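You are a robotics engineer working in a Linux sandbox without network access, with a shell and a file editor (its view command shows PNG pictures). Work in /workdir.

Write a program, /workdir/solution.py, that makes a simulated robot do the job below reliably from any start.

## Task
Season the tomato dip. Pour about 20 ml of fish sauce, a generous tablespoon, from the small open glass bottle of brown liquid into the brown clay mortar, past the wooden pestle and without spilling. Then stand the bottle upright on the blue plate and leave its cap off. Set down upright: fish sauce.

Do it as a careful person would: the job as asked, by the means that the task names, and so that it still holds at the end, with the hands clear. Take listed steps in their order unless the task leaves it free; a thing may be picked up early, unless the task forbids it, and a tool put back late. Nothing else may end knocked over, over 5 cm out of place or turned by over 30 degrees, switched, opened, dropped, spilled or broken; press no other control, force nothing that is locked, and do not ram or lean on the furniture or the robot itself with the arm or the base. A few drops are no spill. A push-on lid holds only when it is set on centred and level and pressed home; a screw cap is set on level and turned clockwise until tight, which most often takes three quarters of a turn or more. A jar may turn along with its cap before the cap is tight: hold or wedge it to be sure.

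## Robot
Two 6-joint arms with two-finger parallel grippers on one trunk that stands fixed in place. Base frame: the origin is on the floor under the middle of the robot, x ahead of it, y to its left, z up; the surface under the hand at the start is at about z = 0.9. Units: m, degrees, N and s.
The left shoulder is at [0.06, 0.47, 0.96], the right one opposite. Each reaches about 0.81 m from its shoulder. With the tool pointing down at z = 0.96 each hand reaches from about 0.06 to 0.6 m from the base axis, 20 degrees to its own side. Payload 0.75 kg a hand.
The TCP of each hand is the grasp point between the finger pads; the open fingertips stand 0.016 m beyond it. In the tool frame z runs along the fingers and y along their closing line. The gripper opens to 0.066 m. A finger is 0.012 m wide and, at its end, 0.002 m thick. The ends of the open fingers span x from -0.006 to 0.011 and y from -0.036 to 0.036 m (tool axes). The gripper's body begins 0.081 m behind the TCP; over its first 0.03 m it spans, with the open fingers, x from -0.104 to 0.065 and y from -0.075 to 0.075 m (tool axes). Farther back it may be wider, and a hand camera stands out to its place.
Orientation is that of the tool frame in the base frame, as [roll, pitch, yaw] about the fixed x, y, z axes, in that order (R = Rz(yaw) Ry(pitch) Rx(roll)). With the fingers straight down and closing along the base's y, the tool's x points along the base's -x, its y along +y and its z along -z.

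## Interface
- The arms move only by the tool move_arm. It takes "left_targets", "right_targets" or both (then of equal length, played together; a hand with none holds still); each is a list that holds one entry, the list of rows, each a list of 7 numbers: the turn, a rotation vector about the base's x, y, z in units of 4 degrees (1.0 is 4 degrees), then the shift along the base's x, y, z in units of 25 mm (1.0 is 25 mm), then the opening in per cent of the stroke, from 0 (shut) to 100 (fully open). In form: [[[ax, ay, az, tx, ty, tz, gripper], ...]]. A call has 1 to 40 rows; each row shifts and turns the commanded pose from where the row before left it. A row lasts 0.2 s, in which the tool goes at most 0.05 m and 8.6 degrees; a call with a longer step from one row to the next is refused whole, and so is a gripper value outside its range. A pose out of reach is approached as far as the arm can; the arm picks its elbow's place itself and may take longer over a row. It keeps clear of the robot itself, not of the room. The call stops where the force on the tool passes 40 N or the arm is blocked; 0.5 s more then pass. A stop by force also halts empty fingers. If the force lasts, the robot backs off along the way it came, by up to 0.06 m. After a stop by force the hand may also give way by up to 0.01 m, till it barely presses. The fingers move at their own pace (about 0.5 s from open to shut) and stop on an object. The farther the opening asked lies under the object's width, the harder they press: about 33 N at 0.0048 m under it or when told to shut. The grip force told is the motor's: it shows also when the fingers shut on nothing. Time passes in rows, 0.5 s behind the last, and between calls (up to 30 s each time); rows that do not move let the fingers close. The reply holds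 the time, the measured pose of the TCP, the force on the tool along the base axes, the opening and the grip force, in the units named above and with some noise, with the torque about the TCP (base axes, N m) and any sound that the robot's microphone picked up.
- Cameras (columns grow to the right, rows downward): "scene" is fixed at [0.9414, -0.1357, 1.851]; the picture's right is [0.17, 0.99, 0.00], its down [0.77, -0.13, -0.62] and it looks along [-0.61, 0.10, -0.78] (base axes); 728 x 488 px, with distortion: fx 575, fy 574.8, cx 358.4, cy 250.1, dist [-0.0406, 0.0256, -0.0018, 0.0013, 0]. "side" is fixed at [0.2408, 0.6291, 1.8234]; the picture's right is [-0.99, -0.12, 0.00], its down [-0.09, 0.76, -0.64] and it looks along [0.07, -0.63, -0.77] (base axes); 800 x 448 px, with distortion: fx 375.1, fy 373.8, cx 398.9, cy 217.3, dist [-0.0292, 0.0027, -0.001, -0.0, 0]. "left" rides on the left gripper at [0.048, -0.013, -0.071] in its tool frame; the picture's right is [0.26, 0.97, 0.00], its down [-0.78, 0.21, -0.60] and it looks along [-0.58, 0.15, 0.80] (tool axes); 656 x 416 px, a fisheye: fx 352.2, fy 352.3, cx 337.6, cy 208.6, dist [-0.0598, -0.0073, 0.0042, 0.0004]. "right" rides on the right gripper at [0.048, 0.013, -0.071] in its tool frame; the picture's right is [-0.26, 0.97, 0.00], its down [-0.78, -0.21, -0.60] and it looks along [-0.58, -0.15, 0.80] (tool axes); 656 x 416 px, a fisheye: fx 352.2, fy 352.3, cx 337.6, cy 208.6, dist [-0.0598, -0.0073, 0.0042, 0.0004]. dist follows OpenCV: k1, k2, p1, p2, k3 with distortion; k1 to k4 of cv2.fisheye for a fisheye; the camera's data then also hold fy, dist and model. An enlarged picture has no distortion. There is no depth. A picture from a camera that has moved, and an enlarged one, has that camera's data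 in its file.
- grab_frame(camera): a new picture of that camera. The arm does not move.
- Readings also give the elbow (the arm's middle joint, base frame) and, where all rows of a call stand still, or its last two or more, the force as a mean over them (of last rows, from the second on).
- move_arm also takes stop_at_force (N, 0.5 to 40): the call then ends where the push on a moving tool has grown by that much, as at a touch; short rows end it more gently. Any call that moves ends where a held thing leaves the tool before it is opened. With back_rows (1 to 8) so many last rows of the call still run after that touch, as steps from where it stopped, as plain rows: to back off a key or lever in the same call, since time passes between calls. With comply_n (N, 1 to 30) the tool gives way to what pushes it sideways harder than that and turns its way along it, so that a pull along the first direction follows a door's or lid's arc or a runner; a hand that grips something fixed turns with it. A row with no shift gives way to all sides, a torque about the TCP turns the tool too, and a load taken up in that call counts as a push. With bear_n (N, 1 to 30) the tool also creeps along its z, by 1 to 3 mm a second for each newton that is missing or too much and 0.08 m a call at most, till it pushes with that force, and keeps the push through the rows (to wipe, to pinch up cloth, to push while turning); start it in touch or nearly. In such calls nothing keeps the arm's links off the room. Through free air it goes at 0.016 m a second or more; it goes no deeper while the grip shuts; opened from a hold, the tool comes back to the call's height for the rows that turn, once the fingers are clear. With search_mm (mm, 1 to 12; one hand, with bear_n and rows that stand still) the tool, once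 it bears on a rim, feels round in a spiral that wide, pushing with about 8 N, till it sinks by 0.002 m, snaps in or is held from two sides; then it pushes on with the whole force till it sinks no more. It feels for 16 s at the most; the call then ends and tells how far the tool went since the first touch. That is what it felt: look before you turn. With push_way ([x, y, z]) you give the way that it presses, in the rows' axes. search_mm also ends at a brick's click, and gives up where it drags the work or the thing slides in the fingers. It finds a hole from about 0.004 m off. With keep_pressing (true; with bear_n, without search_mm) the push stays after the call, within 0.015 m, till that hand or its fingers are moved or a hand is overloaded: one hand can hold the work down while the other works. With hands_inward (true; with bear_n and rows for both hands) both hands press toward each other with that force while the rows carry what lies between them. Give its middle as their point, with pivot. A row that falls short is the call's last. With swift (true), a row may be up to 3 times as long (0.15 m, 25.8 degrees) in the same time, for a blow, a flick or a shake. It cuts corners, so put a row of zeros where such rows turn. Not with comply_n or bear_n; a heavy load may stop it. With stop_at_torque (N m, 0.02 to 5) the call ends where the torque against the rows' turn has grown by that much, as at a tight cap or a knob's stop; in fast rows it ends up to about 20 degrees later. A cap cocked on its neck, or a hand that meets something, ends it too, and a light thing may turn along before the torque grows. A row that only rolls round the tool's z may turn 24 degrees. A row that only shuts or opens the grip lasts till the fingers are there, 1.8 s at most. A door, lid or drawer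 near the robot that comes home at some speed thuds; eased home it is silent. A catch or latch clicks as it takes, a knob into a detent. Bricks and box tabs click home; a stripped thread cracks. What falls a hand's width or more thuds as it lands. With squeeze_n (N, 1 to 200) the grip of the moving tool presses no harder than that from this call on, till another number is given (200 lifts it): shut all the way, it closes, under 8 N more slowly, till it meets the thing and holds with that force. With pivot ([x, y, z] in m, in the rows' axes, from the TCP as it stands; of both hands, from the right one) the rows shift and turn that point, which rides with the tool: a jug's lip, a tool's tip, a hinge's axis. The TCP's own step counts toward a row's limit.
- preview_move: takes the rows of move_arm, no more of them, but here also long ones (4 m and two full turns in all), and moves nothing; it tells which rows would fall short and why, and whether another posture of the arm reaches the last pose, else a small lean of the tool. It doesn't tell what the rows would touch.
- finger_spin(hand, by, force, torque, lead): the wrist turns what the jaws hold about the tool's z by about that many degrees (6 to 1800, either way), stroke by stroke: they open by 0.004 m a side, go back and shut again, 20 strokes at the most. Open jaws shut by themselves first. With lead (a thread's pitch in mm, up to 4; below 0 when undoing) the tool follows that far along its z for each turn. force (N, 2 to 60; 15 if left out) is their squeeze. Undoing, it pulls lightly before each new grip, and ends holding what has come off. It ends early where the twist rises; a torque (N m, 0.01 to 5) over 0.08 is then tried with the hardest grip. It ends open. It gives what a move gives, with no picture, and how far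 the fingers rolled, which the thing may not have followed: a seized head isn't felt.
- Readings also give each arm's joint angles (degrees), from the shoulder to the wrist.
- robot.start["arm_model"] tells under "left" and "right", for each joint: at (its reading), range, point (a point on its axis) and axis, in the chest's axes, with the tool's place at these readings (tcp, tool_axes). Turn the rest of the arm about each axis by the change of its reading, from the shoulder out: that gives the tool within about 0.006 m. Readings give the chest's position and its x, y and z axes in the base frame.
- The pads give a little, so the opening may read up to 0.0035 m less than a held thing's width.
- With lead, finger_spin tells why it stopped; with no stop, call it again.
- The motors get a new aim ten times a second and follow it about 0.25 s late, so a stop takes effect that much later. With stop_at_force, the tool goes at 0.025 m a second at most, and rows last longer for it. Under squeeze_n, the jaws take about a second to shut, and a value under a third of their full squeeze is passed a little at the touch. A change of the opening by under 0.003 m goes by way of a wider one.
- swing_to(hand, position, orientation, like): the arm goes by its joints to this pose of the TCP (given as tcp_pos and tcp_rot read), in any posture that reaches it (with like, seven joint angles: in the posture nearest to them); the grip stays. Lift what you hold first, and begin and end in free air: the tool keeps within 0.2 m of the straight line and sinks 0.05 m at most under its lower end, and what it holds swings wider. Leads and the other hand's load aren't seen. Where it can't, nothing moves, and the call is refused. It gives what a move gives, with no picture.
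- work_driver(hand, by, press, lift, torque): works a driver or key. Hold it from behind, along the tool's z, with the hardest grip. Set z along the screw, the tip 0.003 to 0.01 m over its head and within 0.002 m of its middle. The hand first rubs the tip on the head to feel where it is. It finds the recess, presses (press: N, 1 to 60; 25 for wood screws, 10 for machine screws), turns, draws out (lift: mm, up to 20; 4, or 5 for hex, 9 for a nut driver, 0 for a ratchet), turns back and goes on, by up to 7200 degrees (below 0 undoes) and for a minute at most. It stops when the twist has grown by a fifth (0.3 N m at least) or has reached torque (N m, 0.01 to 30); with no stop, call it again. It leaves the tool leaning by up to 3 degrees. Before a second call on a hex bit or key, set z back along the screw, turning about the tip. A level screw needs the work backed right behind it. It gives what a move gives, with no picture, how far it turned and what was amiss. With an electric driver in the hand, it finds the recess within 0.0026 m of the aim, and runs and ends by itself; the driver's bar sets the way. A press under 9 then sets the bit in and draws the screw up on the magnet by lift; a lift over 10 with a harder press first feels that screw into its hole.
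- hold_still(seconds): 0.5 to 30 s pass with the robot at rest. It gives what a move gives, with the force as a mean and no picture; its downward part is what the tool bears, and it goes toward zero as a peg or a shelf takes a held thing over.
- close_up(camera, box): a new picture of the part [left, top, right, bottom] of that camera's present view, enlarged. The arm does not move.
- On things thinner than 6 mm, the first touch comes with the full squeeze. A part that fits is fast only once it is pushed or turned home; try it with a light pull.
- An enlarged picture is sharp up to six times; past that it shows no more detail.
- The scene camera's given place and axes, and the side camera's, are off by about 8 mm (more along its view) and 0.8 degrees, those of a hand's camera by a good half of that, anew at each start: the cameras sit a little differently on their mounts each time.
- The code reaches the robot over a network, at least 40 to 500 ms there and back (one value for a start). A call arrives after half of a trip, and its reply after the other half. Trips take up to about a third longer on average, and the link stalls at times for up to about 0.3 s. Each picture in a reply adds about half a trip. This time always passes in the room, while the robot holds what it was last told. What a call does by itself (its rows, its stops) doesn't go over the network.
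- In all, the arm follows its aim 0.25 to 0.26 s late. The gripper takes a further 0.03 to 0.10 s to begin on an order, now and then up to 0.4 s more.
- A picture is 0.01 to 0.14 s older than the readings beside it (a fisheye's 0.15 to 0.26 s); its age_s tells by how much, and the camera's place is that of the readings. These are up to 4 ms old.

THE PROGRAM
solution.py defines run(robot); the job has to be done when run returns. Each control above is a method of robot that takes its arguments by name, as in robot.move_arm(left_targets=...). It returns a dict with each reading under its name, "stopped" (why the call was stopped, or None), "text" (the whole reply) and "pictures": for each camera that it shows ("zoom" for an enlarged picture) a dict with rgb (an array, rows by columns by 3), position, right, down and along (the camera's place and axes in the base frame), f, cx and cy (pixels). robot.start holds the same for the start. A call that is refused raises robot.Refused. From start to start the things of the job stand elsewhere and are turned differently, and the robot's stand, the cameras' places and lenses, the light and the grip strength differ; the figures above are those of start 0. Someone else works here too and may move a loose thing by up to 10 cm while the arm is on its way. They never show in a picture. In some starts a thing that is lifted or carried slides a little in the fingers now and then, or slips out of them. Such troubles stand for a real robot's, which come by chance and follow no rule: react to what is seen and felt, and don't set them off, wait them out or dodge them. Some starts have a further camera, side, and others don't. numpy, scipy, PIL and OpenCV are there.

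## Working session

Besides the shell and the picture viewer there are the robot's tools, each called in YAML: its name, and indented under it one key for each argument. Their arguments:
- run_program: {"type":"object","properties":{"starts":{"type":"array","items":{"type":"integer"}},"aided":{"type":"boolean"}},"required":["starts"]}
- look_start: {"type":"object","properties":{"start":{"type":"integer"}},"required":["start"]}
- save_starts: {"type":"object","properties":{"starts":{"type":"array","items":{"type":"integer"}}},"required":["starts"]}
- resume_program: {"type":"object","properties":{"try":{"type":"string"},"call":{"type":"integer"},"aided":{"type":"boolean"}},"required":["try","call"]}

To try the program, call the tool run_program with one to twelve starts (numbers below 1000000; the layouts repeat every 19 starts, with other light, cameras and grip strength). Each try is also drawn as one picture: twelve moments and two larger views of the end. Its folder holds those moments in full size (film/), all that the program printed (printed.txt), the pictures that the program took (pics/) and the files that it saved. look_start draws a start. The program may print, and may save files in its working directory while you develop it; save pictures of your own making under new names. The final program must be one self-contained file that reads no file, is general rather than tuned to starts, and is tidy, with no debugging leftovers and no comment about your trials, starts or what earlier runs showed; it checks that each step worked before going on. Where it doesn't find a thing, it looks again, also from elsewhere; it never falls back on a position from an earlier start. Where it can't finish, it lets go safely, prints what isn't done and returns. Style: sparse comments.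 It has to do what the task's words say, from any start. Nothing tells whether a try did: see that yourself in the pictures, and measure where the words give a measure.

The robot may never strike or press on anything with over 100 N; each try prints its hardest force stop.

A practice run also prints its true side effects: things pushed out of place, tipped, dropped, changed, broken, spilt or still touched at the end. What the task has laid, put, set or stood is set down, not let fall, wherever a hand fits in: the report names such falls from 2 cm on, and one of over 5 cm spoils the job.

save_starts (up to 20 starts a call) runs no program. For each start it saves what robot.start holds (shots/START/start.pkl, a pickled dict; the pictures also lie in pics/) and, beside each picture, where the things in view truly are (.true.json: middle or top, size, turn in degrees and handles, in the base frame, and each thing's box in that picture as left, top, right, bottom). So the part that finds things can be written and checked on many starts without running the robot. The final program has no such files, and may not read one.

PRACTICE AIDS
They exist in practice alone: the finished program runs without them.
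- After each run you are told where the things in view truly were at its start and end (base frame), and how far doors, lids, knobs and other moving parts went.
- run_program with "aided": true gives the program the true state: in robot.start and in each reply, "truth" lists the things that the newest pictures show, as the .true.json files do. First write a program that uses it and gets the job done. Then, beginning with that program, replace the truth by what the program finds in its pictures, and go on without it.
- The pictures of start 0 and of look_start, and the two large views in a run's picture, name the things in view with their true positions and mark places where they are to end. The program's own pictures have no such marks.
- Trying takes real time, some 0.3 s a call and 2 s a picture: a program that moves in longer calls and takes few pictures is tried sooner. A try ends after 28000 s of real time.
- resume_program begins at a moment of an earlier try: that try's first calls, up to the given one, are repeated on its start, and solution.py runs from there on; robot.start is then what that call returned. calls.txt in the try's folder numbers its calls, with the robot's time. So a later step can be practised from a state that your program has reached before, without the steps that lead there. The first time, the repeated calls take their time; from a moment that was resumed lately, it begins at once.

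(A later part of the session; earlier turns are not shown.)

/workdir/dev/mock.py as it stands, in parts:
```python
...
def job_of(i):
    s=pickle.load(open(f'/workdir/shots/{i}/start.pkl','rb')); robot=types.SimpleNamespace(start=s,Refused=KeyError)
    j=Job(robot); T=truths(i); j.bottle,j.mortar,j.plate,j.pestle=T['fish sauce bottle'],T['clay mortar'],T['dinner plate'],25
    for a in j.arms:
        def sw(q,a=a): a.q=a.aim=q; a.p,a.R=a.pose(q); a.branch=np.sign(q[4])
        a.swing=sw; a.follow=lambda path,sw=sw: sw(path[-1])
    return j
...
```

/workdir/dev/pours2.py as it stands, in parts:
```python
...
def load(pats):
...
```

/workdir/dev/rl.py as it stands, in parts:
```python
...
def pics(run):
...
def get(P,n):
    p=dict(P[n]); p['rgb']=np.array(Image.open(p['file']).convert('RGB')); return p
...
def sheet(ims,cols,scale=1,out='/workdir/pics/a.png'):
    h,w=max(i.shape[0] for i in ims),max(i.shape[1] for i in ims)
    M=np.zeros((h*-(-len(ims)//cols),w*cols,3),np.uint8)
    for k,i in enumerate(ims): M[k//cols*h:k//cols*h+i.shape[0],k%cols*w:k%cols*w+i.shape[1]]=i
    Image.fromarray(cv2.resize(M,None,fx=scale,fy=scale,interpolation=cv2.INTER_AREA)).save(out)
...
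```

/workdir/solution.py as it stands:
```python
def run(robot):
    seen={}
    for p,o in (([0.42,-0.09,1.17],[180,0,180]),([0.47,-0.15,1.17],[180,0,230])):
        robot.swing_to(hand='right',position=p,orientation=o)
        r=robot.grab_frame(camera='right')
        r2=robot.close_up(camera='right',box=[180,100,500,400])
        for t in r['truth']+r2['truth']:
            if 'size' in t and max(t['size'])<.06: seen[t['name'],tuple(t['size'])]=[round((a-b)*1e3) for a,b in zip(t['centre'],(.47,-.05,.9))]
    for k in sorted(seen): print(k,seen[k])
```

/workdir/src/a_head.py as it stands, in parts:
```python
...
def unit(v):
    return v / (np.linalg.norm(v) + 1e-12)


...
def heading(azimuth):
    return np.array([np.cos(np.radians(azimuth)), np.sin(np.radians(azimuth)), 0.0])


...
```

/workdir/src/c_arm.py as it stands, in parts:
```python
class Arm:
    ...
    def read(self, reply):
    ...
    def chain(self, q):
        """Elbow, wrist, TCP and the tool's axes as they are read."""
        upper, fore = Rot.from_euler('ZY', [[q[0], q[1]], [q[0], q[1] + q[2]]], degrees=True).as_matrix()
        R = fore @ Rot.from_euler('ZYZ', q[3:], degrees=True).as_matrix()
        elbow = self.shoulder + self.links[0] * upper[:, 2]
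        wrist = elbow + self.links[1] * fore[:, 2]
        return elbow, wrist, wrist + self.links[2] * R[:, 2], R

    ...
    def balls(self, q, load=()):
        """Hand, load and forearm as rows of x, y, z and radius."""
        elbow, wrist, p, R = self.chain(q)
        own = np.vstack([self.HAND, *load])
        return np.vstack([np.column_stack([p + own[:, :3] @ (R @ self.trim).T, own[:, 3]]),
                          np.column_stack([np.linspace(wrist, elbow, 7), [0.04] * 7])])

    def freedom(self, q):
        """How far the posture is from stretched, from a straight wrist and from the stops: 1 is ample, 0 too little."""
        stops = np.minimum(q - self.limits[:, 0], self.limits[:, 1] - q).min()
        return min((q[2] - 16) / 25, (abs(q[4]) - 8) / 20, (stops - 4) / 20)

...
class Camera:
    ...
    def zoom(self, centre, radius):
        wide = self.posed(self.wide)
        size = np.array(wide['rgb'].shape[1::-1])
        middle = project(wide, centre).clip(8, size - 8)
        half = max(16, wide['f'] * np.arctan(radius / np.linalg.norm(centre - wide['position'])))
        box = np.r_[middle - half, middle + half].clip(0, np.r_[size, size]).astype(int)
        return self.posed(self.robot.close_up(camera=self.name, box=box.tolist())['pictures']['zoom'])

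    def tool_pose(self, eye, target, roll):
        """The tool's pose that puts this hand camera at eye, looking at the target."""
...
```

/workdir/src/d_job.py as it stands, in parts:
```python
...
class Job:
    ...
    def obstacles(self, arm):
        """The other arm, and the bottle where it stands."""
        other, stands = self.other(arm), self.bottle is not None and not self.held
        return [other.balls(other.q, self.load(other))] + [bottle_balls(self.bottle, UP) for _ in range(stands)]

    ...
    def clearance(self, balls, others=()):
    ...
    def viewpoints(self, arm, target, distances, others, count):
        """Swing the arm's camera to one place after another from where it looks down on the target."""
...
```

```bash
cd /workdir && sed -n 1,30p dev/mock.py; python3 - <<'E'
import pickle
L=pickle.load(open('/workdir/runs/018_start105/log.pkl','rb'))[0]
for n,name,kw,r in L:
    if name=='swing_to': print(n,kw)
E
ls shots | tr '\n' ' '
```

```text
import pickle,types,json,glob,time,sys
for f in 'a_head b_vision c_arm'.split(): exec(open(f'/workdir/src/{f}.py').read())
exec(open('/workdir/src/d_job.py').read()+open('/workdir/src/z_run.py').read())
np.set_printoptions(precision=2,suppress=True,linewidth=170)
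def truths(i):
    T={}
    for f in glob.glob(f'/workdir/shots/{i}/pics/*.true.json'):
        for t in json.load(open(f))['things']: T[t['name']]=np.array([*t['centre'][:2],.9])
    return T
def job_of(i):
    s=pickle.load(open(f'/workdir/shots/{i}/start.pkl','rb')); robot=types.SimpleNamespace(start=s,Refused=KeyError)
    j=Job(robot); T=truths(i); j.bottle,j.mortar,j.plate,j.pestle=T['fish sauce bottle'],T['clay mortar'],T['dinner plate'],25
    for a in j.arms:
        def sw(q,a=a): a.q=a.aim=q; a.p,a.R=a.pose(q); a.branch=np.sign(q[4])
        a.swing=sw; a.follow=lambda path,sw=sw: sw(path[-1])
    return j
if __name__=='__main__':
  for i in range(19):
    j=job_of(i); t0=time.time(); line=f'{i:2d} '
    for a,br in itertools.product(j.arms,(1,-1)):
        a.work_branch=br; g=j.plan_stand(a,j.bottle); pl=j.plan_stand(a,j.plate+.009*UP,.02); po=j.plan_pour(a)
        if po[0]>-9 and g[0]>-9: line+=f'| {a.hand[0]}{br} g {g[0]:.2f}@{g[2]} pour {po[0]:.2f}{po[1]} pl {pl[0]:.2f}@{pl[2]} {np.linalg.norm((pl[1]-j.plate)[:2]):.2f} '
    print(line,round(time.time()-t0,1))
7 {'hand': 'left', 'position': [0.34177510469607375, 0.1383903256005944, 1.139237180215895], 'orientation': [180.0, 72.00000000010803, 160.00000000001998], 'like': [68.83094063673947, -12.516732736125938, 0.0, 114.98894360522758, -76.9065067490154, 47.310342935173765, 90.52818118519829]}
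48 {'hand': 'right', 'position': [0.38242186983007875, 0.06666306220477292, 1.3158146343772268], 'orientation': [137.88270690793678, -68.45561343571624, 104.29918351973366], 'like': [58.50513714823388, 25.708006693823357, 0.0, 30.763363620383785, 2.037405166779367, 49.35930353060862, 163.4046758777909]}
97 {'hand': 'right', 'position': [0.3007, -0.4702, 1.1580999999999997], 'orientation': [-179.9, -0.4000000000000133, -179.9], 'like': [0.01206623433575741, -19.2130954189357, 0.0, 90.77464361725667, -0.10630830769251529, 108.83826772126069, -0.12225852169180534]}
117 {'hand': 'left', 'position': [0.30039999999999983, 0.4695, 1.1583], 'orientation': [-180.0, -0.30000000000000676, -179.9], 'like': [0.14194844697895911, -19.319863377669645, 0.0, 90.81031587547791, 0.0013383007532218035, 108.8095448226721, 0.24237662991700004]}
0 1 10 11 12 13 14 15 16 17 18 19 2 20 21 22 23 24 25 26 27 28 29 3 30 31 32 33 34 35 36 37 38 4 5 6 7 8 9 
```

```bash
cd /workdir && cat > dev/peek.py <<'E'
import sys
START=int(sys.argv[1])
__name__='x'; exec(open('/workdir/dev/mock.py').read())
j=job_of(START%19); j.bottle=j.plate.copy(); a=j.arms[1]; out=[]
for _ in j.viewpoints(a,j.mortar+.03*UP,(.3,.34),j.obstacles(a),0): pass
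for b in (150,200,250,290):
    best=None
    for slope,d,roll,br in itertools.product((4,3),(.3,.34),range(0,360,20),(1,-1)):
        eye=j.mortar+.03*UP+d*unit(heading(b)+slope*UP); q=a.ik(*j.eyes[a].tool_pose(eye,j.mortar+.03*UP,roll),br)
        if q is not None and a.freedom(q)>.3:
            m=min(a.freedom(q),(j.clearance(a.balls(q))-.02)/.03,1)-np.abs(q-a.home).max()/400
            if j.clearance(a.balls(q))>.03 and (best is None or m>best[0]): best=m,q
    if best:
        q=best[1]; p,R=a.chain(q)[2:]
        out.append(dict(hand='right',position=p.round(4).tolist(),orientation=Rot.from_matrix(R).as_euler('xyz',degrees=True).round(2).tolist(),like=np.insert((q-a.zeros)*a.signs,2,0).round(1).tolist()))
open('/workdir/solution.py','w').write(f'''
def run(robot):
    seen={{}}
    for kw in {out}:
        try: robot.swing_to(**kw)
        except robot.Refused: continue
        r=robot.close_up(camera='right',box=[250,120,426,296])
        for t in r['truth']:
            if 'size' in t and max(t['size'])<.06: seen[t['name'],tuple(t['size'])]=[round((a-b)*1e3) for a,b in zip(t['centre'],{j.mortar.tolist()})]
    for k in sorted(seen): print(k,seen[k])
''')
print(out)
E
python3 dev/peek.py 105
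```

```text
[{'hand': 'right', 'position': [0.4105, -0.0148, 1.143], 'orientation': [151.27, -25.21, 97.41], 'like': [54.3, 21.7, 0.0, 51.8, -5.9, 69.4, 143.7]}, {'hand': 'right', 'position': [0.4048, -0.073, 1.143], 'orientation': [151.27, -25.21, 147.4], 'like': [37.8, 20.7, 0.0, 53.4, 31.0, 84.4, 79.8]}, {'hand': 'right', 'position': [0.4474, -0.1156, 1.1429], 'orientation': [147.56, -43.15, 142.09], 'like': [25.8, 20.7, 0.0, 60.4, 49.6, 82.7, 77.5]}, {'hand': 'right', 'position': [0.4961, -0.1168, 1.1422], 'orientation': [-179.85, -52.0, 80.63], 'like': [25.7, 20.2, 0.0, 61.3, 43.7, 69.2, 119.9]}]
```

resume_program:
  try: "018_start105"
  call: 120
  aided: true

```text
start 105: the program ran to its end; ended at 161 s after 8 calls; force stops 0; side effects: chilli was pushed out of place; shallot was pushed out of place; garlic was pushed out of place; chilli was pushed out of place; shallot was pushed out of place; garlic was pushed out of place; picture: runs/020_start105/film.png
truly, at the start (base frame, m): fish sauce bottle middle [0.468, 0.118, 0.986], turned -58.0 degrees; clay mortar middle [0.47, -0.05, 0.981], turned -90.0 degrees; dinner plate middle [0.363, 0.332, 0.912], turned -9.0 degrees; kitchen scale tare button middle [0.584, 0.51, 0.919], slid to -0.0 (shut 0.0, open 0.002)
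truly, at the end (base frame, m): fish sauce bottle middle [0.358, 0.327, 0.993], turned -18.0 degrees; clay mortar middle [0.47, -0.05, 0.981], turned -90.0 degrees; dinner plate middle [0.363, 0.332, 0.912], turned -9.0 degrees; wooden pestle middle [0.529, -0.023, 1.057], turned -167.0 degrees; spring onion slice middle [0.475, -0.087, 0.939], turned -168.0 degrees; roasted shallot piece middle [0.483, -0.088, 0.933], turned -53.0 degrees; roasted shallot piece middle [0.484, -0.083, 0.933], turned -44.0 degrees; spring onion slice middle [0.489, -0.075, 0.933], turned -52.0 degrees; roasted shallot piece middle [0.496, -0.061, 0.936], turned -83.0 degrees; roasted shallot piece middle [0.463, -0.075, 0.935], turned -2.0 degrees; spring onion slice middle [0.452, -0.068, 0.938], turned 149.0 degrees; roasted shallot piece middle [0.452, -0.085, 0.934], turned -47.0 degrees; spring onion slice middle [0.442, -0.077, 0.938], turned -174.0 degrees; roasted chilli middle [0.475, -0.067, 0.932], turned -50.0 degrees; roasted chilli middle [0.458, -0.06, 0.935], turned 153.0 degrees; spring onion slice middle [0.444, -0.034, 0.948], turned 68.0 degrees
truly, parts that move: kitchen scale tare button slides from 0 (shut) to 2 (open) mm: -0 at the start, -0 to -0 on the way, -0 at the end
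('roasted chilli', (0.022, 0.011, 0.008)) [5, -17, 32]
('roasted chilli', (0.024, 0.009, 0.007)) [-12, -10, 35]
('roasted chilli', (0.024, 0.01, 0.007)) [-29, 13, 31]
('roasted chilli', (0.026, 0.011, 0.008)) [-36, -16, 37]
('roasted garlic clove', (0.017, 0.011, 0.008)) [-26, 8, 38]
('roasted garlic clove', (0.02, 0.013, 0.01)) [-29, -5, 40]
('roasted garlic clove', (0.021, 0.013, 0.01)) [-37, 15, 36]
('roasted shallot piece', (0.009, 0.005, 0.003)) [13, -38, 33]
('roasted shallot piece', (0.019, 0.013, 0.006)) [14, -33, 33]
('roasted shallot piece', (0.022, 0.009, 0.005)) [-14, 42, 37]
('roasted shallot piece', (0.022, 0.017, 0.009)) [-35, -3, 33]
('roasted shallot piece', (0.024, 0.015, 0.009)) [-46, 16, 49]
('roasted shallot piece', (0.027, 0.017, 0.01)) [-35, 32, 50]
('roasted shallot piece', (0.027, 0.022, 0.011)) [26, -11, 36]
('roasted shallot piece', (0.029, 0.011, 0.007)) [-18, -35, 34]
('roasted shallot piece', (0.031, 0.022, 0.012)) [-7, -25, 35]
('roasted shallot piece', (0.033, 0.019, 0.012)) [-22, 32, 43]
('spring onion slice', (0.01, 0.011, 0.005)) [-26, 16, 48]
('spring onion slice', (0.012, 0.012, 0.008)) [-18, -18, 38]
('spring onion slice', (0.013, 0.013, 0.009)) [-28, -27, 38]
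('spring onion slice', (0.014, 0.013, 0.009)) [19, -25, 33]
('spring onion slice', (0.014, 0.013, 0.011)) [-33, 12, 47]
('spring onion slice', (0.014, 0.015, 0.01)) [5, -37, 39]
```

```bash
cd /workdir && python3 - <<'E'
exec(open('/workdir/dev/rl.py').read().split("if __name__")[0])
d='/workdir/runs/018_start105/'
L=lambda f:np.array(Image.open(f).convert('RGB'))
a,b=L(d+'film/00_0s.png'),L(d+'film/11_152s.png')
D=np.abs(cv2.GaussianBlur(a.astype(np.float32),(0,0),1)-cv2.GaussianBlur(b.astype(np.float32),(0,0),1))
P=pics('018_start105'); s0,s1=get(P,1)['rgb'],get(P,119)['rgb']
D2=np.abs(cv2.GaussianBlur(s0.astype(np.float32),(0,0),1)-cv2.GaussianBlur(s1.astype(np.float32),(0,0),1))
z=sorted(glob.glob('/workdir/runs/020_start105/pics/*zoom.png'))
print(z)
sheet([s0,np.clip(D2*4,0,255).astype(np.uint8),get(P,3)['rgb'],L(z[-1])],2)
E
```

```text
['/workdir/runs/020_start105/pics/144_zoom.png', '/workdir/runs/020_start105/pics/146_zoom.png', '/workdir/runs/020_start105/pics/148_zoom.png', '/workdir/runs/020_start105/pics/150_zoom.png', '/workdir/runs/020_start105/pics/153_zoom.png']
```

View /workdir/pics/a.png

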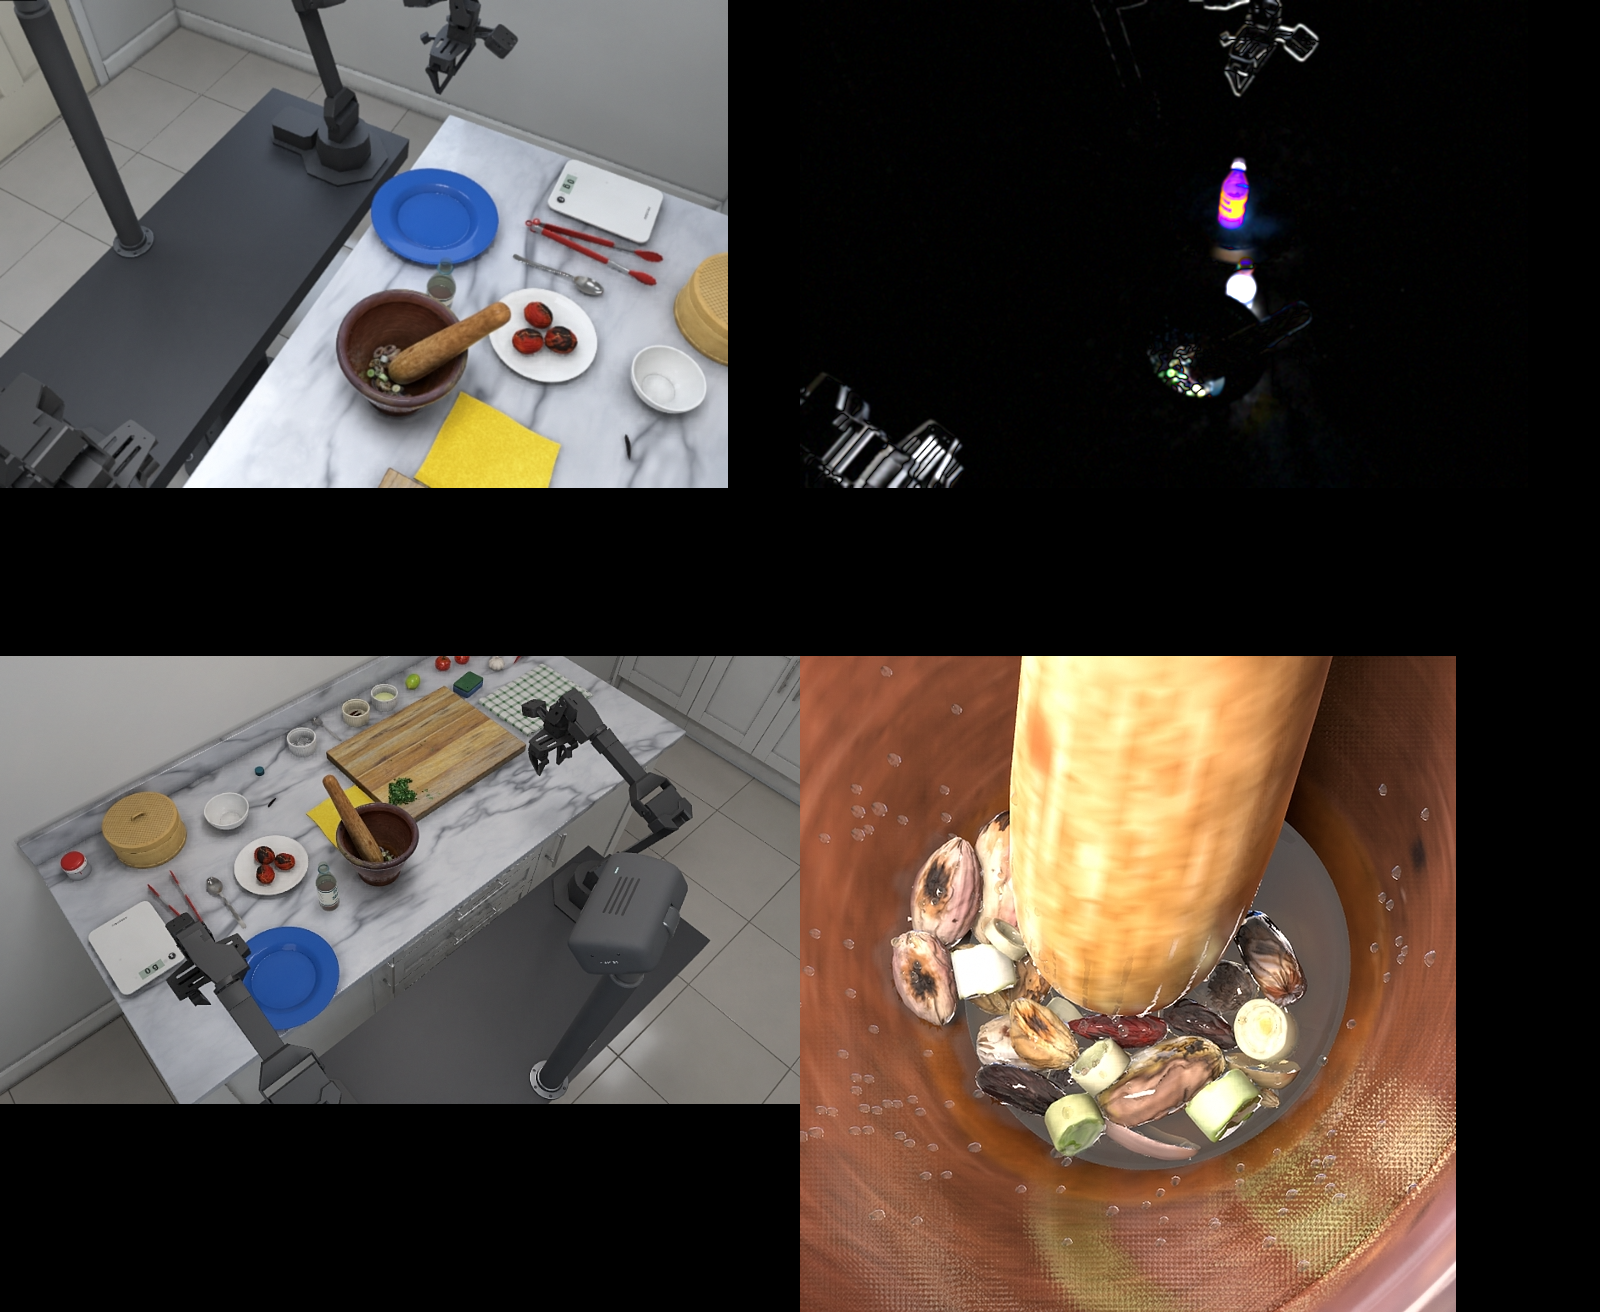

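```bash
cd /workdir && sed -i "s/{j.mortar.tolist()})\]/{j.mortar.tolist()})]+[t['yaw'],t['tilt']]/; s/for k in sorted(seen): print(k,seen\[k\])/import pickle; pickle.dump(seen,open('seen.pkl','wb'))/" dev/peek.py && python3 dev/peek.py 105 >/dev/null; tail -5 solution.py
```

```text
        except robot.Refused: continue
        r=robot.close_up(camera='right',box=[250,120,426,296])
        for t in r['truth']:
            if 'size' in t and max(t['size'])<.06: seen[t['name'],tuple(t['size'])]=[round((a-b)*1e3) for a,b in zip(t['centre'],[0.47, -0.05, 0.9])]+[t['yaw'],t['tilt']]
    import pickle; pickle.dump(seen,open('seen.pkl','wb'))
```

resume_program:
  try: "018_start105"
  call: 120
  aided: true

```text
start 105: the program ran to its end; ended at 161 s after 8 calls; force stops 0; side effects: chilli was pushed out of place; shallot was pushed out of place; garlic was pushed out of place; chilli was pushed out of place; shallot was pushed out of place; garlic was pushed out of place; picture: runs/021_start105/film.png
truly, at the start (base frame, m): fish sauce bottle middle [0.468, 0.118, 0.986], turned -58.0 degrees; clay mortar middle [0.47, -0.05, 0.981], turned -90.0 degrees; dinner plate middle [0.363, 0.332, 0.912], turned -9.0 degrees; kitchen scale tare button middle [0.584, 0.51, 0.919], slid to -0.0 (shut 0.0, open 0.002)
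truly, at the end (base frame, m): fish sauce bottle middle [0.358, 0.327, 0.993], turned -18.0 degrees; clay mortar middle [0.47, -0.05, 0.981], turned -90.0 degrees; dinner plate middle [0.363, 0.332, 0.912], turned -9.0 degrees; wooden pestle middle [0.529, -0.023, 1.057], turned -167.0 degrees; spring onion slice middle [0.475, -0.087, 0.939], turned -168.0 degrees; roasted shallot piece middle [0.483, -0.088, 0.933], turned -53.0 degrees; roasted shallot piece middle [0.484, -0.083, 0.933], turned -44.0 degrees; spring onion slice middle [0.489, -0.075, 0.933], turned -52.0 degrees; roasted shallot piece middle [0.496, -0.061, 0.936], turned -83.0 degrees; roasted shallot piece middle [0.463, -0.075, 0.935], turned -2.0 degrees; spring onion slice middle [0.452, -0.068, 0.938], turned 149.0 degrees; roasted shallot piece middle [0.452, -0.085, 0.934], turned -47.0 degrees; spring onion slice middle [0.442, -0.077, 0.938], turned -174.0 degrees; roasted chilli middle [0.475, -0.067, 0.932], turned -50.0 degrees; roasted chilli middle [0.458, -0.06, 0.935], turned 153.0 degrees; spring onion slice middle [0.444, -0.034, 0.948], turned 68.0 degrees
truly, parts that move: kitchen scale tare button slides from 0 (shut) to 2 (open) mm: -0 at the start, -0 to -0 on the way, -0 at the end
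```

resume_program:
  try: "018_start105"
  call: 1
  aided: true

```text
start 105: the program ran to its end; ended at 10 s after 8 calls; force stops 0; side effects: none; picture: runs/022_start105/film.png
truly, at the start (base frame, m): fish sauce bottle middle [0.468, 0.118, 0.986], turned -58.0 degrees; clay mortar middle [0.47, -0.05, 0.981], turned -90.0 degrees; dinner plate middle [0.363, 0.332, 0.912], turned -9.0 degrees; kitchen scale tare button middle [0.584, 0.51, 0.919], slid to -0.0 (shut 0.0, open 0.002)
truly, at the end (base frame, m): fish sauce bottle middle [0.468, 0.118, 0.986], turned -58.0 degrees; clay mortar middle [0.47, -0.05, 0.981], turned -90.0 degrees; dinner plate middle [0.363, 0.332, 0.912], turned -9.0 degrees; wooden pestle middle [0.529, -0.023, 1.058], turned -168.0 degrees; spring onion slice middle [0.451, -0.07, 0.951], turned 153.0 degrees; spring onion slice middle [0.481, -0.083, 0.937], turned -93.0 degrees; roasted shallot piece middle [0.482, -0.091, 0.934], turned 13.0 degrees; spring onion slice middle [0.478, -0.072, 0.938], turned -105.0 degrees; roasted shallot piece middle [0.496, -0.076, 0.935], turned -5.0 degrees; spring onion slice middle [0.44, -0.063, 0.945], turned -137.0 degrees; roasted shallot piece middle [0.455, -0.075, 0.937], turned -6.0 degrees; spring onion slice middle [0.428, -0.07, 0.946], turned -126.0 degrees; roasted shallot piece middle [0.463, -0.088, 0.933], turned -101.0 degrees; roasted shallot piece middle [0.476, -0.083, 0.931], turned -16.0 degrees; roasted shallot piece middle [0.44, -0.084, 0.939], turned -49.0 degrees; spring onion slice middle [0.428, -0.048, 0.95], turned -135.0 degrees
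truly, parts that move: kitchen scale tare button slides from 0 (shut) to 2 (open) mm: -0 at the start, -0 to -0 on the way, -0 at the end
```

```bash
cd /workdir && python3 dev/peek.py 109 >/dev/null
```

```text
(no output)
```

resume_program:
  try: "018_start109"
  call: 129
  aided: true

```text
start 109: the program ran to its end; ended at 194 s after 8 calls; force stops 0; side effects: none; picture: runs/023_start109/film.png
truly, at the start (base frame, m): fish sauce bottle middle [0.473, -0.122, 0.986], turned 100.0 degrees; clay mortar middle [0.47, -0.3, 0.981], turned -90.0 degrees; dinner plate middle [0.41, 0.07, 0.912], turned -90.0 degrees; spring onion slice middle [0.428, -0.32, 0.946], turned -126.0 degrees; spring onion slice middle [0.451, -0.32, 0.951], turned 153.0 degrees; roasted shallot piece middle [0.455, -0.325, 0.937], turned -6.0 degrees; roasted shallot piece middle [0.463, -0.338, 0.933], turned -101.0 degrees; roasted chilli middle [0.451, -0.31, 0.932], turned -61.0 degrees; spring onion slice middle [0.481, -0.333, 0.937], turned -93.0 degrees; wooden pestle middle [0.529, -0.273, 1.058], turned -168.0 degrees; roasted shallot piece middle [0.476, -0.333, 0.931], turned -16.0 degrees; spring onion slice middle [0.478, -0.322, 0.938], turned -105.0 degrees; roasted shallot piece middle [0.448, -0.268, 0.944], turned 56.0 degrees; roasted shallot piece middle [0.496, -0.326, 0.935], turned -5.0 degrees; kitchen scale tare button middle [0.584, 0.26, 0.919], slid to -0.0 (shut 0.0, open 0.002); top drawer middle [0.497, -0.5, 0.779], slid to 0.0 (shut 0.0, open 0.475)
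truly, at the end (base frame, m): fish sauce bottle middle [0.415, 0.069, 0.993], turned 144.0 degrees; clay mortar middle [0.47, -0.3, 0.981], turned -90.0 degrees; dinner plate middle [0.41, 0.07, 0.912], turned -90.0 degrees; wooden pestle middle [0.529, -0.273, 1.057], turned -168.0 degrees; roasted shallot piece middle [0.458, -0.341, 0.937], turned -29.0 degrees; spring onion slice middle [0.455, -0.322, 0.94], turned -56.0 degrees; roasted shallot piece middle [0.467, -0.331, 0.936], turned 10.0 degrees; spring onion slice middle [0.444, -0.333, 0.94], turned -175.0 degrees; roasted shallot piece middle [0.492, -0.317, 0.935], turned -112.0 degrees; roasted shallot piece middle [0.474, -0.336, 0.931], turned -14.0 degrees; roasted shallot piece middle [0.48, -0.328, 0.929], turned 131.0 degrees; roasted chilli middle [0.442, -0.326, 0.936], turned -21.0 degrees; spring onion slice middle [0.46, -0.316, 0.934], turned -122.0 degrees; spring onion slice middle [0.479, -0.317, 0.93], turned -34.0 degrees; spring onion slice middle [0.449, -0.308, 0.935], turned -97.0 degrees; roasted shallot piece middle [0.443, -0.273, 0.951], turned 21.0 degrees
truly, parts that move: kitchen scale tare button slides from 0 (shut) to 2 (open) mm: -0 at the start, -0 to -0 on the way, -0 at the end; top drawer slides from 0 (shut) to 475 (open) mm: 0 at the start, 0 to 0 on the way, 0 at the end
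```

```bash
cd /workdir && cat > dev/cmp.py <<'E'
import pickle,glob,sys,numpy as np
S=[pickle.load(open(glob.glob(f'/workdir/runs/{a}*/seen.pkl')[0],'rb')) for a in sys.argv[1:]]
for k in sorted(set().union(*S)):
    s=f'{k[0][:16]:16s} {[round(x*1e3) for x in k[1]]!s:13s} {S[0].get(k)!s:30s}'
    for T in S[1:]:
        a,b=S[0].get(k),T.get(k)
        s+='| '+(f'd {np.linalg.norm(np.subtract(a,b)[:3]):3.0f} dz {b[2]-a[2]:3d} yaw {(b[3]-a[3]+180)%360-180:4.0f} tilt {b[4]-a[4]:4.0f} ' if a and b else f'{b!s:32s}')
    print(s)
E
ls runs | tail -4; python3 dev/cmp.py 022 021 023
```

```text
020_start105
021_start105
022_start105
023_start109
roasted chilli   [22, 11, 8]   None                          | [5, -17, 32, -50.0, 69]         | None                            
roasted chilli   [24, 9, 7]    None                          | [-12, -10, 35, 153.0, 52]       | None                            
roasted chilli   [24, 10, 7]   None                          | [-29, 13, 31, -93.0, 50]        | [-29, 13, 32, -98.0, 68]        
roasted chilli   [26, 11, 8]   [-39, -17, 39, -50.0, 7]      | d   4 dz  -2 yaw    5 tilt  109 | d  15 dz  -3 yaw   29 tilt   53 
roasted garlic c [17, 11, 8]   [-26, 10, 39, -131.0, 12]     | d   2 dz  -1 yaw    1 tilt    8 | d   1 dz   0 yaw   12 tilt   26 
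roasted garlic c [20, 13, 10]  [-46, 1, 44, -108.0, 20]      | d  18 dz  -4 yaw -143 tilt   20 | d  20 dz  -7 yaw   61 tilt  109 
roasted garlic c [21, 13, 10]  [-38, 15, 37, -59.0, 44]      | d   1 dz  -1 yaw  -10 tilt    0 | d   1 dz   0 yaw  -19 tilt    1 
roasted shallot  [9, 5, 3]     [12, -41, 34, 13.0, 42]       | d   3 dz  -1 yaw  -66 tilt   -9 | None                            
roasted shallot  [18, 6, 4]    [-7, -38, 33, -101.0, 34]     | None                            | d  11 dz  -2 yaw   87 tilt   13 
roasted shallot  [19, 13, 6]   [6, -33, 31, -16.0, 16]       | d   8 dz   2 yaw  -28 tilt   53 | d   7 dz  -2 yaw  147 tilt   27 
roasted shallot  [22, 9, 5]    [-14, 43, 38, -42.0, 39]      | d   1 dz  -1 yaw    0 tilt    2 | d   4 dz  -3 yaw  -10 tilt    1 
roasted shallot  [22, 17, 9]   [-35, -3, 37, -31.0, 18]      | d   4 dz  -4 yaw    9 tilt    7 | d   8 dz  -4 yaw   80 tilt   46 
roasted shallot  [24, 15, 9]   [-47, 18, 53, -108.0, 25]     | d   5 dz  -4 yaw    4 tilt   14 | d   8 dz  -7 yaw    8 tilt    9 
roasted shallot  [27, 17, 10]  [-35, 33, 51, 48.0, 17]       | d   1 dz  -1 yaw   -1 tilt   -2 | d  10 dz   0 yaw  -27 tilt   11 
roasted shallot  [27, 22, 11]  [26, -26, 35, -5.0, 31]       | d  15 dz   1 yaw  -78 tilt   61 | d  10 dz   0 yaw -107 tilt   -8 
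roasted shallot  [29, 11, 7]   [-30, -34, 39, -49.0, 53]     | d  13 dz  -5 yaw    2 tilt   19 | d  19 dz  -2 yaw   20 tilt   25 
roasted shallot  [31, 22, 12]  [-15, -25, 37, -6.0, 18]      | d   8 dz  -2 yaw    4 tilt  112 | d  13 dz  -1 yaw   16 tilt   38 
roasted shallot  [33, 19, 12]  [-22, 32, 44, 56.0, 13]       | d   1 dz  -1 yaw   -1 tilt    1 | d   2 dz  -2 yaw  -10 tilt    0 
spring onion sli [10, 11, 5]   [11, -33, 37, -93.0, 26]      | d  62 dz  11 yaw  161 tilt   51 | None                            
spring onion sli [12, 11, 5]   [-42, 2, 50, -135.0, 33]      | None                            | d  37 dz -10 yaw   79 tilt   89 
spring onion sli [12, 12, 8]   [-30, -13, 45, -137.0, 31]    | d  15 dz  -7 yaw  -74 tilt   23 | d  14 dz -10 yaw   40 tilt   35 
spring onion sli [13, 13, 9]   [-42, -20, 46, -126.0, 18]    | d  18 dz  -8 yaw  -48 tilt   55 | d  21 dz  -6 yaw  -49 tilt   44 
spring onion sli [14, 13, 9]   [8, -22, 38, -105.0, 10]      | d  12 dz  -5 yaw   53 tilt    2 | d   9 dz  -8 yaw   71 tilt   90 
spring onion sli [14, 13, 11]  [-34, 14, 48, -168.0, 68]     | d   2 dz  -1 yaw  -18 tilt    8 | d  17 dz  -9 yaw  -20 tilt   -9 
spring onion sli [14, 15, 10]  [-19, -20, 51, 153.0, 95]     | d  32 dz -12 yaw   39 tilt   -2 | d  20 dz -17 yaw   85 tilt  -60 
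```

```bash
cd /workdir && cat > solution.py <<'E'
def run(robot):
    robot.grab_frame(camera='side')
E
```

```text
(no output)
```

resume_program:
  try: "018_start105"
  call: 120

```text
start 105: the program ran to its end; ended at 153 s after 1 calls; force stops 0; side effects: chilli was pushed out of place; shallot was pushed out of place; garlic was pushed out of place; chilli was pushed out of place; shallot was pushed out of place; garlic was pushed out of place; picture: runs/024_start105/film.png
truly, at the start (base frame, m): fish sauce bottle middle [0.468, 0.118, 0.986], turned -58.0 degrees; clay mortar middle [0.47, -0.05, 0.981], turned -90.0 degrees; dinner plate middle [0.363, 0.332, 0.912], turned -9.0 degrees; kitchen scale tare button middle [0.584, 0.51, 0.919], slid to -0.0 (shut 0.0, open 0.002)
truly, at the end (base frame, m): fish sauce bottle middle [0.358, 0.327, 0.993], turned -18.0 degrees; clay mortar middle [0.47, -0.05, 0.981], turned -90.0 degrees; dinner plate middle [0.363, 0.332, 0.912], turned -9.0 degrees; kitchen scale tare button middle [0.584, 0.51, 0.919], slid to -0.0 (shut 0.0, open 0.002); tongs middle [0.686, 0.435, 0.915], turned 2.0 degrees
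truly, parts that move: kitchen scale tare button slides from 0 (shut) to 2 (open) mm: -0 at the start, -0 to -0 on the way, -0 at the end
```

resume_program:
  try: "018_start105"
  call: 57

```text
start 105: the program ran to its end; ended at 77 s after 1 calls; force stops 0; side effects: fish sauce tipped; fish sauce is still touched; picture: runs/025_start105/film.png
truly, at the start (base frame, m): fish sauce bottle middle [0.468, 0.118, 0.986], turned -58.0 degrees; clay mortar middle [0.47, -0.05, 0.981], turned -90.0 degrees; dinner plate middle [0.363, 0.332, 0.912], turned -9.0 degrees; kitchen scale tare button middle [0.584, 0.51, 0.919], slid to -0.0 (shut 0.0, open 0.002)
truly, at the end (base frame, m): fish sauce bottle middle [0.447, 0.063, 1.122], turned -23.0 degrees; clay mortar middle [0.47, -0.05, 0.981], turned -90.0 degrees; dinner plate middle [0.363, 0.332, 0.912], turned -9.0 degrees; wooden pestle middle [0.529, -0.023, 1.058], turned -168.0 degrees; roasted shallot piece middle [0.435, -0.017, 0.951], turned 47.0 degrees; roasted shallot piece middle [0.448, -0.018, 0.944], turned 56.0 degrees; roasted shallot piece middle [0.423, -0.032, 0.953], turned -108.0 degrees; spring onion slice middle [0.436, -0.036, 0.948], turned -168.0 degrees; spring onion slice middle [0.428, -0.048, 0.95], turned -135.0 degrees; roasted garlic clove middle [0.444, -0.04, 0.939], turned -132.0 degrees; roasted garlic clove middle [0.424, -0.049, 0.944], turned -108.0 degrees; spring onion slice middle [0.451, -0.07, 0.951], turned 153.0 degrees; spring onion slice middle [0.44, -0.063, 0.945], turned -137.0 degrees; roasted shallot piece middle [0.435, -0.053, 0.937], turned -31.0 degrees; spring onion slice middle [0.428, -0.071, 0.946], turned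 -126.0 degrees; roasted chilli middle [0.451, -0.06, 0.932], turned -61.0 degrees
truly, parts that move: kitchen scale tare button slides from 0 (shut) to 2 (open) mm: -0 at the start, -0 to -0 on the way, -0 at the end
```

```bash
cd /workdir && python3 - <<'E'
exec(open('/workdir/dev/rl.py').read().split("if __name__")[0])
L=lambda f:np.array(Image.open(f).convert('RGB'))
a=L('/workdir/runs/018_start105/pics/000_side.png'); b=L(sorted(glob.glob('/workdir/runs/024_start105/pics/*side.png'))[-1])
D=np.abs(cv2.GaussianBlur(a.astype(np.float32),(0,0),1)-cv2.GaussianBlur(b.astype(np.float32),(0,0),1))
sheet([b,np.clip(D*4,0,255).astype(np.uint8)],2)
E
```

```text
(no output)
```

View /workdir/pics/a.png

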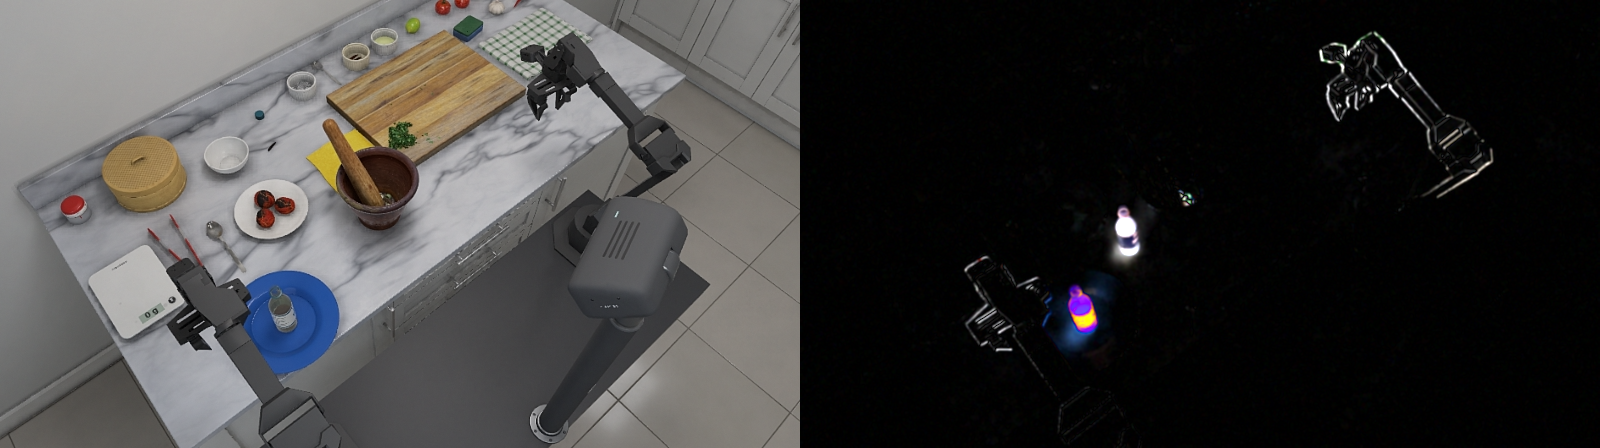

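```bash
cd /workdir && cat > solution.py <<'E'
def run(robot):
    pass
E
tail -1 runs/017_start63/calls.txt; grep -n -E "measure_dose|trickle|scale|weigh" runs/017_start63/trace.txt | cut -c1-120 | head -20; tail -1 runs/014_start63/calls.txt;  grep -E "measure_dose" runs/014_start63/trace.txt runs/014_start27/trace.txt| cut -c1-120
```

```text
291 540.2 s swing_to
34:[ 44  43.4] measure_dose  -> None poured 0.0
83:[ 96 163.3] measure_dose  -> None poured 55.4
407 492.0 s swing_to
runs/014_start63/trace.txt:[ 75  89.5] measure_dose  -> None poured 0.0
runs/014_start63/trace.txt:[123 131.4] measure_dose  -> None poured 8.7
runs/014_start63/trace.txt:[163 189.4] measure_dose  -> None poured 9.0
runs/014_start63/trace.txt:[196 224.8] measure_dose  -> None poured 15.7
runs/014_start63/trace.txt:[235 281.8] measure_dose  -> None poured 16.3
runs/014_start63/trace.txt:[272 318.8] measure_dose  -> None poured 24.6
runs/014_start63/trace.txt:[314 378.2] measure_dose  -> None poured 24.6
runs/014_start63/trace.txt:[356 416.2] measure_dose  -> None poured 35.1
runs/014_start27/trace.txt:[ 88 111.5] measure_dose  -> None poured 0.0
runs/014_start27/trace.txt:[142 159.1] measure_dose  -> None poured 5.4
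runs/014_start27/trace.txt:[184 224.5] measure_dose  -> None poured 5.6
runs/014_start27/trace.txt:[219 263.1] measure_dose  -> None poured 15.6
runs/014_start27/trace.txt:[254 321.4] measure_dose  -> None poured 16.1
runs/014_start27/trace.txt:[302 365.0] measure_dose  -> None poured 25.5
runs/014_start27/trace.txt:[343 430.1] measure_dose  -> None poured 25.7
runs/014_start27/trace.txt:[395 476.9] measure_dose  -> None poured 33.8
```

resume_program:
  try: "017_start63"
  call: 291

```text
start 63: the program ran to its end; ended at 540 s after 0 calls; force stops 0; side effects: none; picture: runs/026_start63/film.png
truly, at the start (base frame, m): fish sauce bottle middle [0.46, 0.129, 0.986], turned 72.0 degrees; clay mortar middle [0.47, -0.05, 0.981], turned -90.0 degrees; dinner plate middle [0.41, 0.32, 0.912], turned -90.0 degrees; kitchen scale tare button middle [0.584, 0.51, 0.919], slid to -0.0 (shut 0.0, open 0.002)
truly, at the end (base frame, m): fish sauce bottle middle [0.419, 0.317, 0.993], turned 109.0 degrees; clay mortar middle [0.47, -0.05, 0.981], turned -90.0 degrees; dinner plate middle [0.41, 0.32, 0.912], turned -90.0 degrees; kitchen scale tare button middle [0.584, 0.51, 0.919], slid to -0.0 (shut 0.0, open 0.002); tongs middle [0.686, 0.435, 0.915], turned 2.0 degrees; kitchen scale middle [0.67, 0.565, 0.909], turned -90.0 degrees
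truly, parts that move: kitchen scale tare button slides from 0 (shut) to 2 (open) mm: -0 at the start, -0 to -0 on the way, -0 at the end; dial turns from 0 (shut) to 355 (open) degrees: 0 at the start, 0 to 0 on the way, 0 at the end
```

resume_program:
  try: "014_start63"
  call: 407

```text
start 63: the program ran to its end; ended at 492 s after 0 calls; force stops 0; side effects: none; picture: runs/027_start63/film.png
truly, at the start (base frame, m): fish sauce bottle middle [0.46, 0.129, 0.986], turned 72.0 degrees; clay mortar middle [0.47, -0.05, 0.981], turned -90.0 degrees; dinner plate middle [0.41, 0.32, 0.912], turned -90.0 degrees; kitchen scale tare button middle [0.584, 0.51, 0.919], slid to -0.0 (shut 0.0, open 0.002)
truly, at the end (base frame, m): fish sauce bottle middle [0.422, 0.316, 0.993], turned 107.0 degrees; clay mortar middle [0.47, -0.05, 0.981], turned -90.0 degrees; dinner plate middle [0.41, 0.32, 0.912], turned -90.0 degrees; kitchen scale tare button middle [0.584, 0.51, 0.919], slid to -0.0 (shut 0.0, open 0.002); tongs middle [0.686, 0.435, 0.915], turned 2.0 degrees; kitchen scale middle [0.67, 0.565, 0.909], turned -90.0 degrees
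truly, parts that move: kitchen scale tare button slides from 0 (shut) to 2 (open) mm: -0 at the start, -0 to -0 on the way, -0 at the end; dial turns from 0 (shut) to 355 (open) degrees: 0 at the start, 0 to 0 on the way, 0 at the end
```

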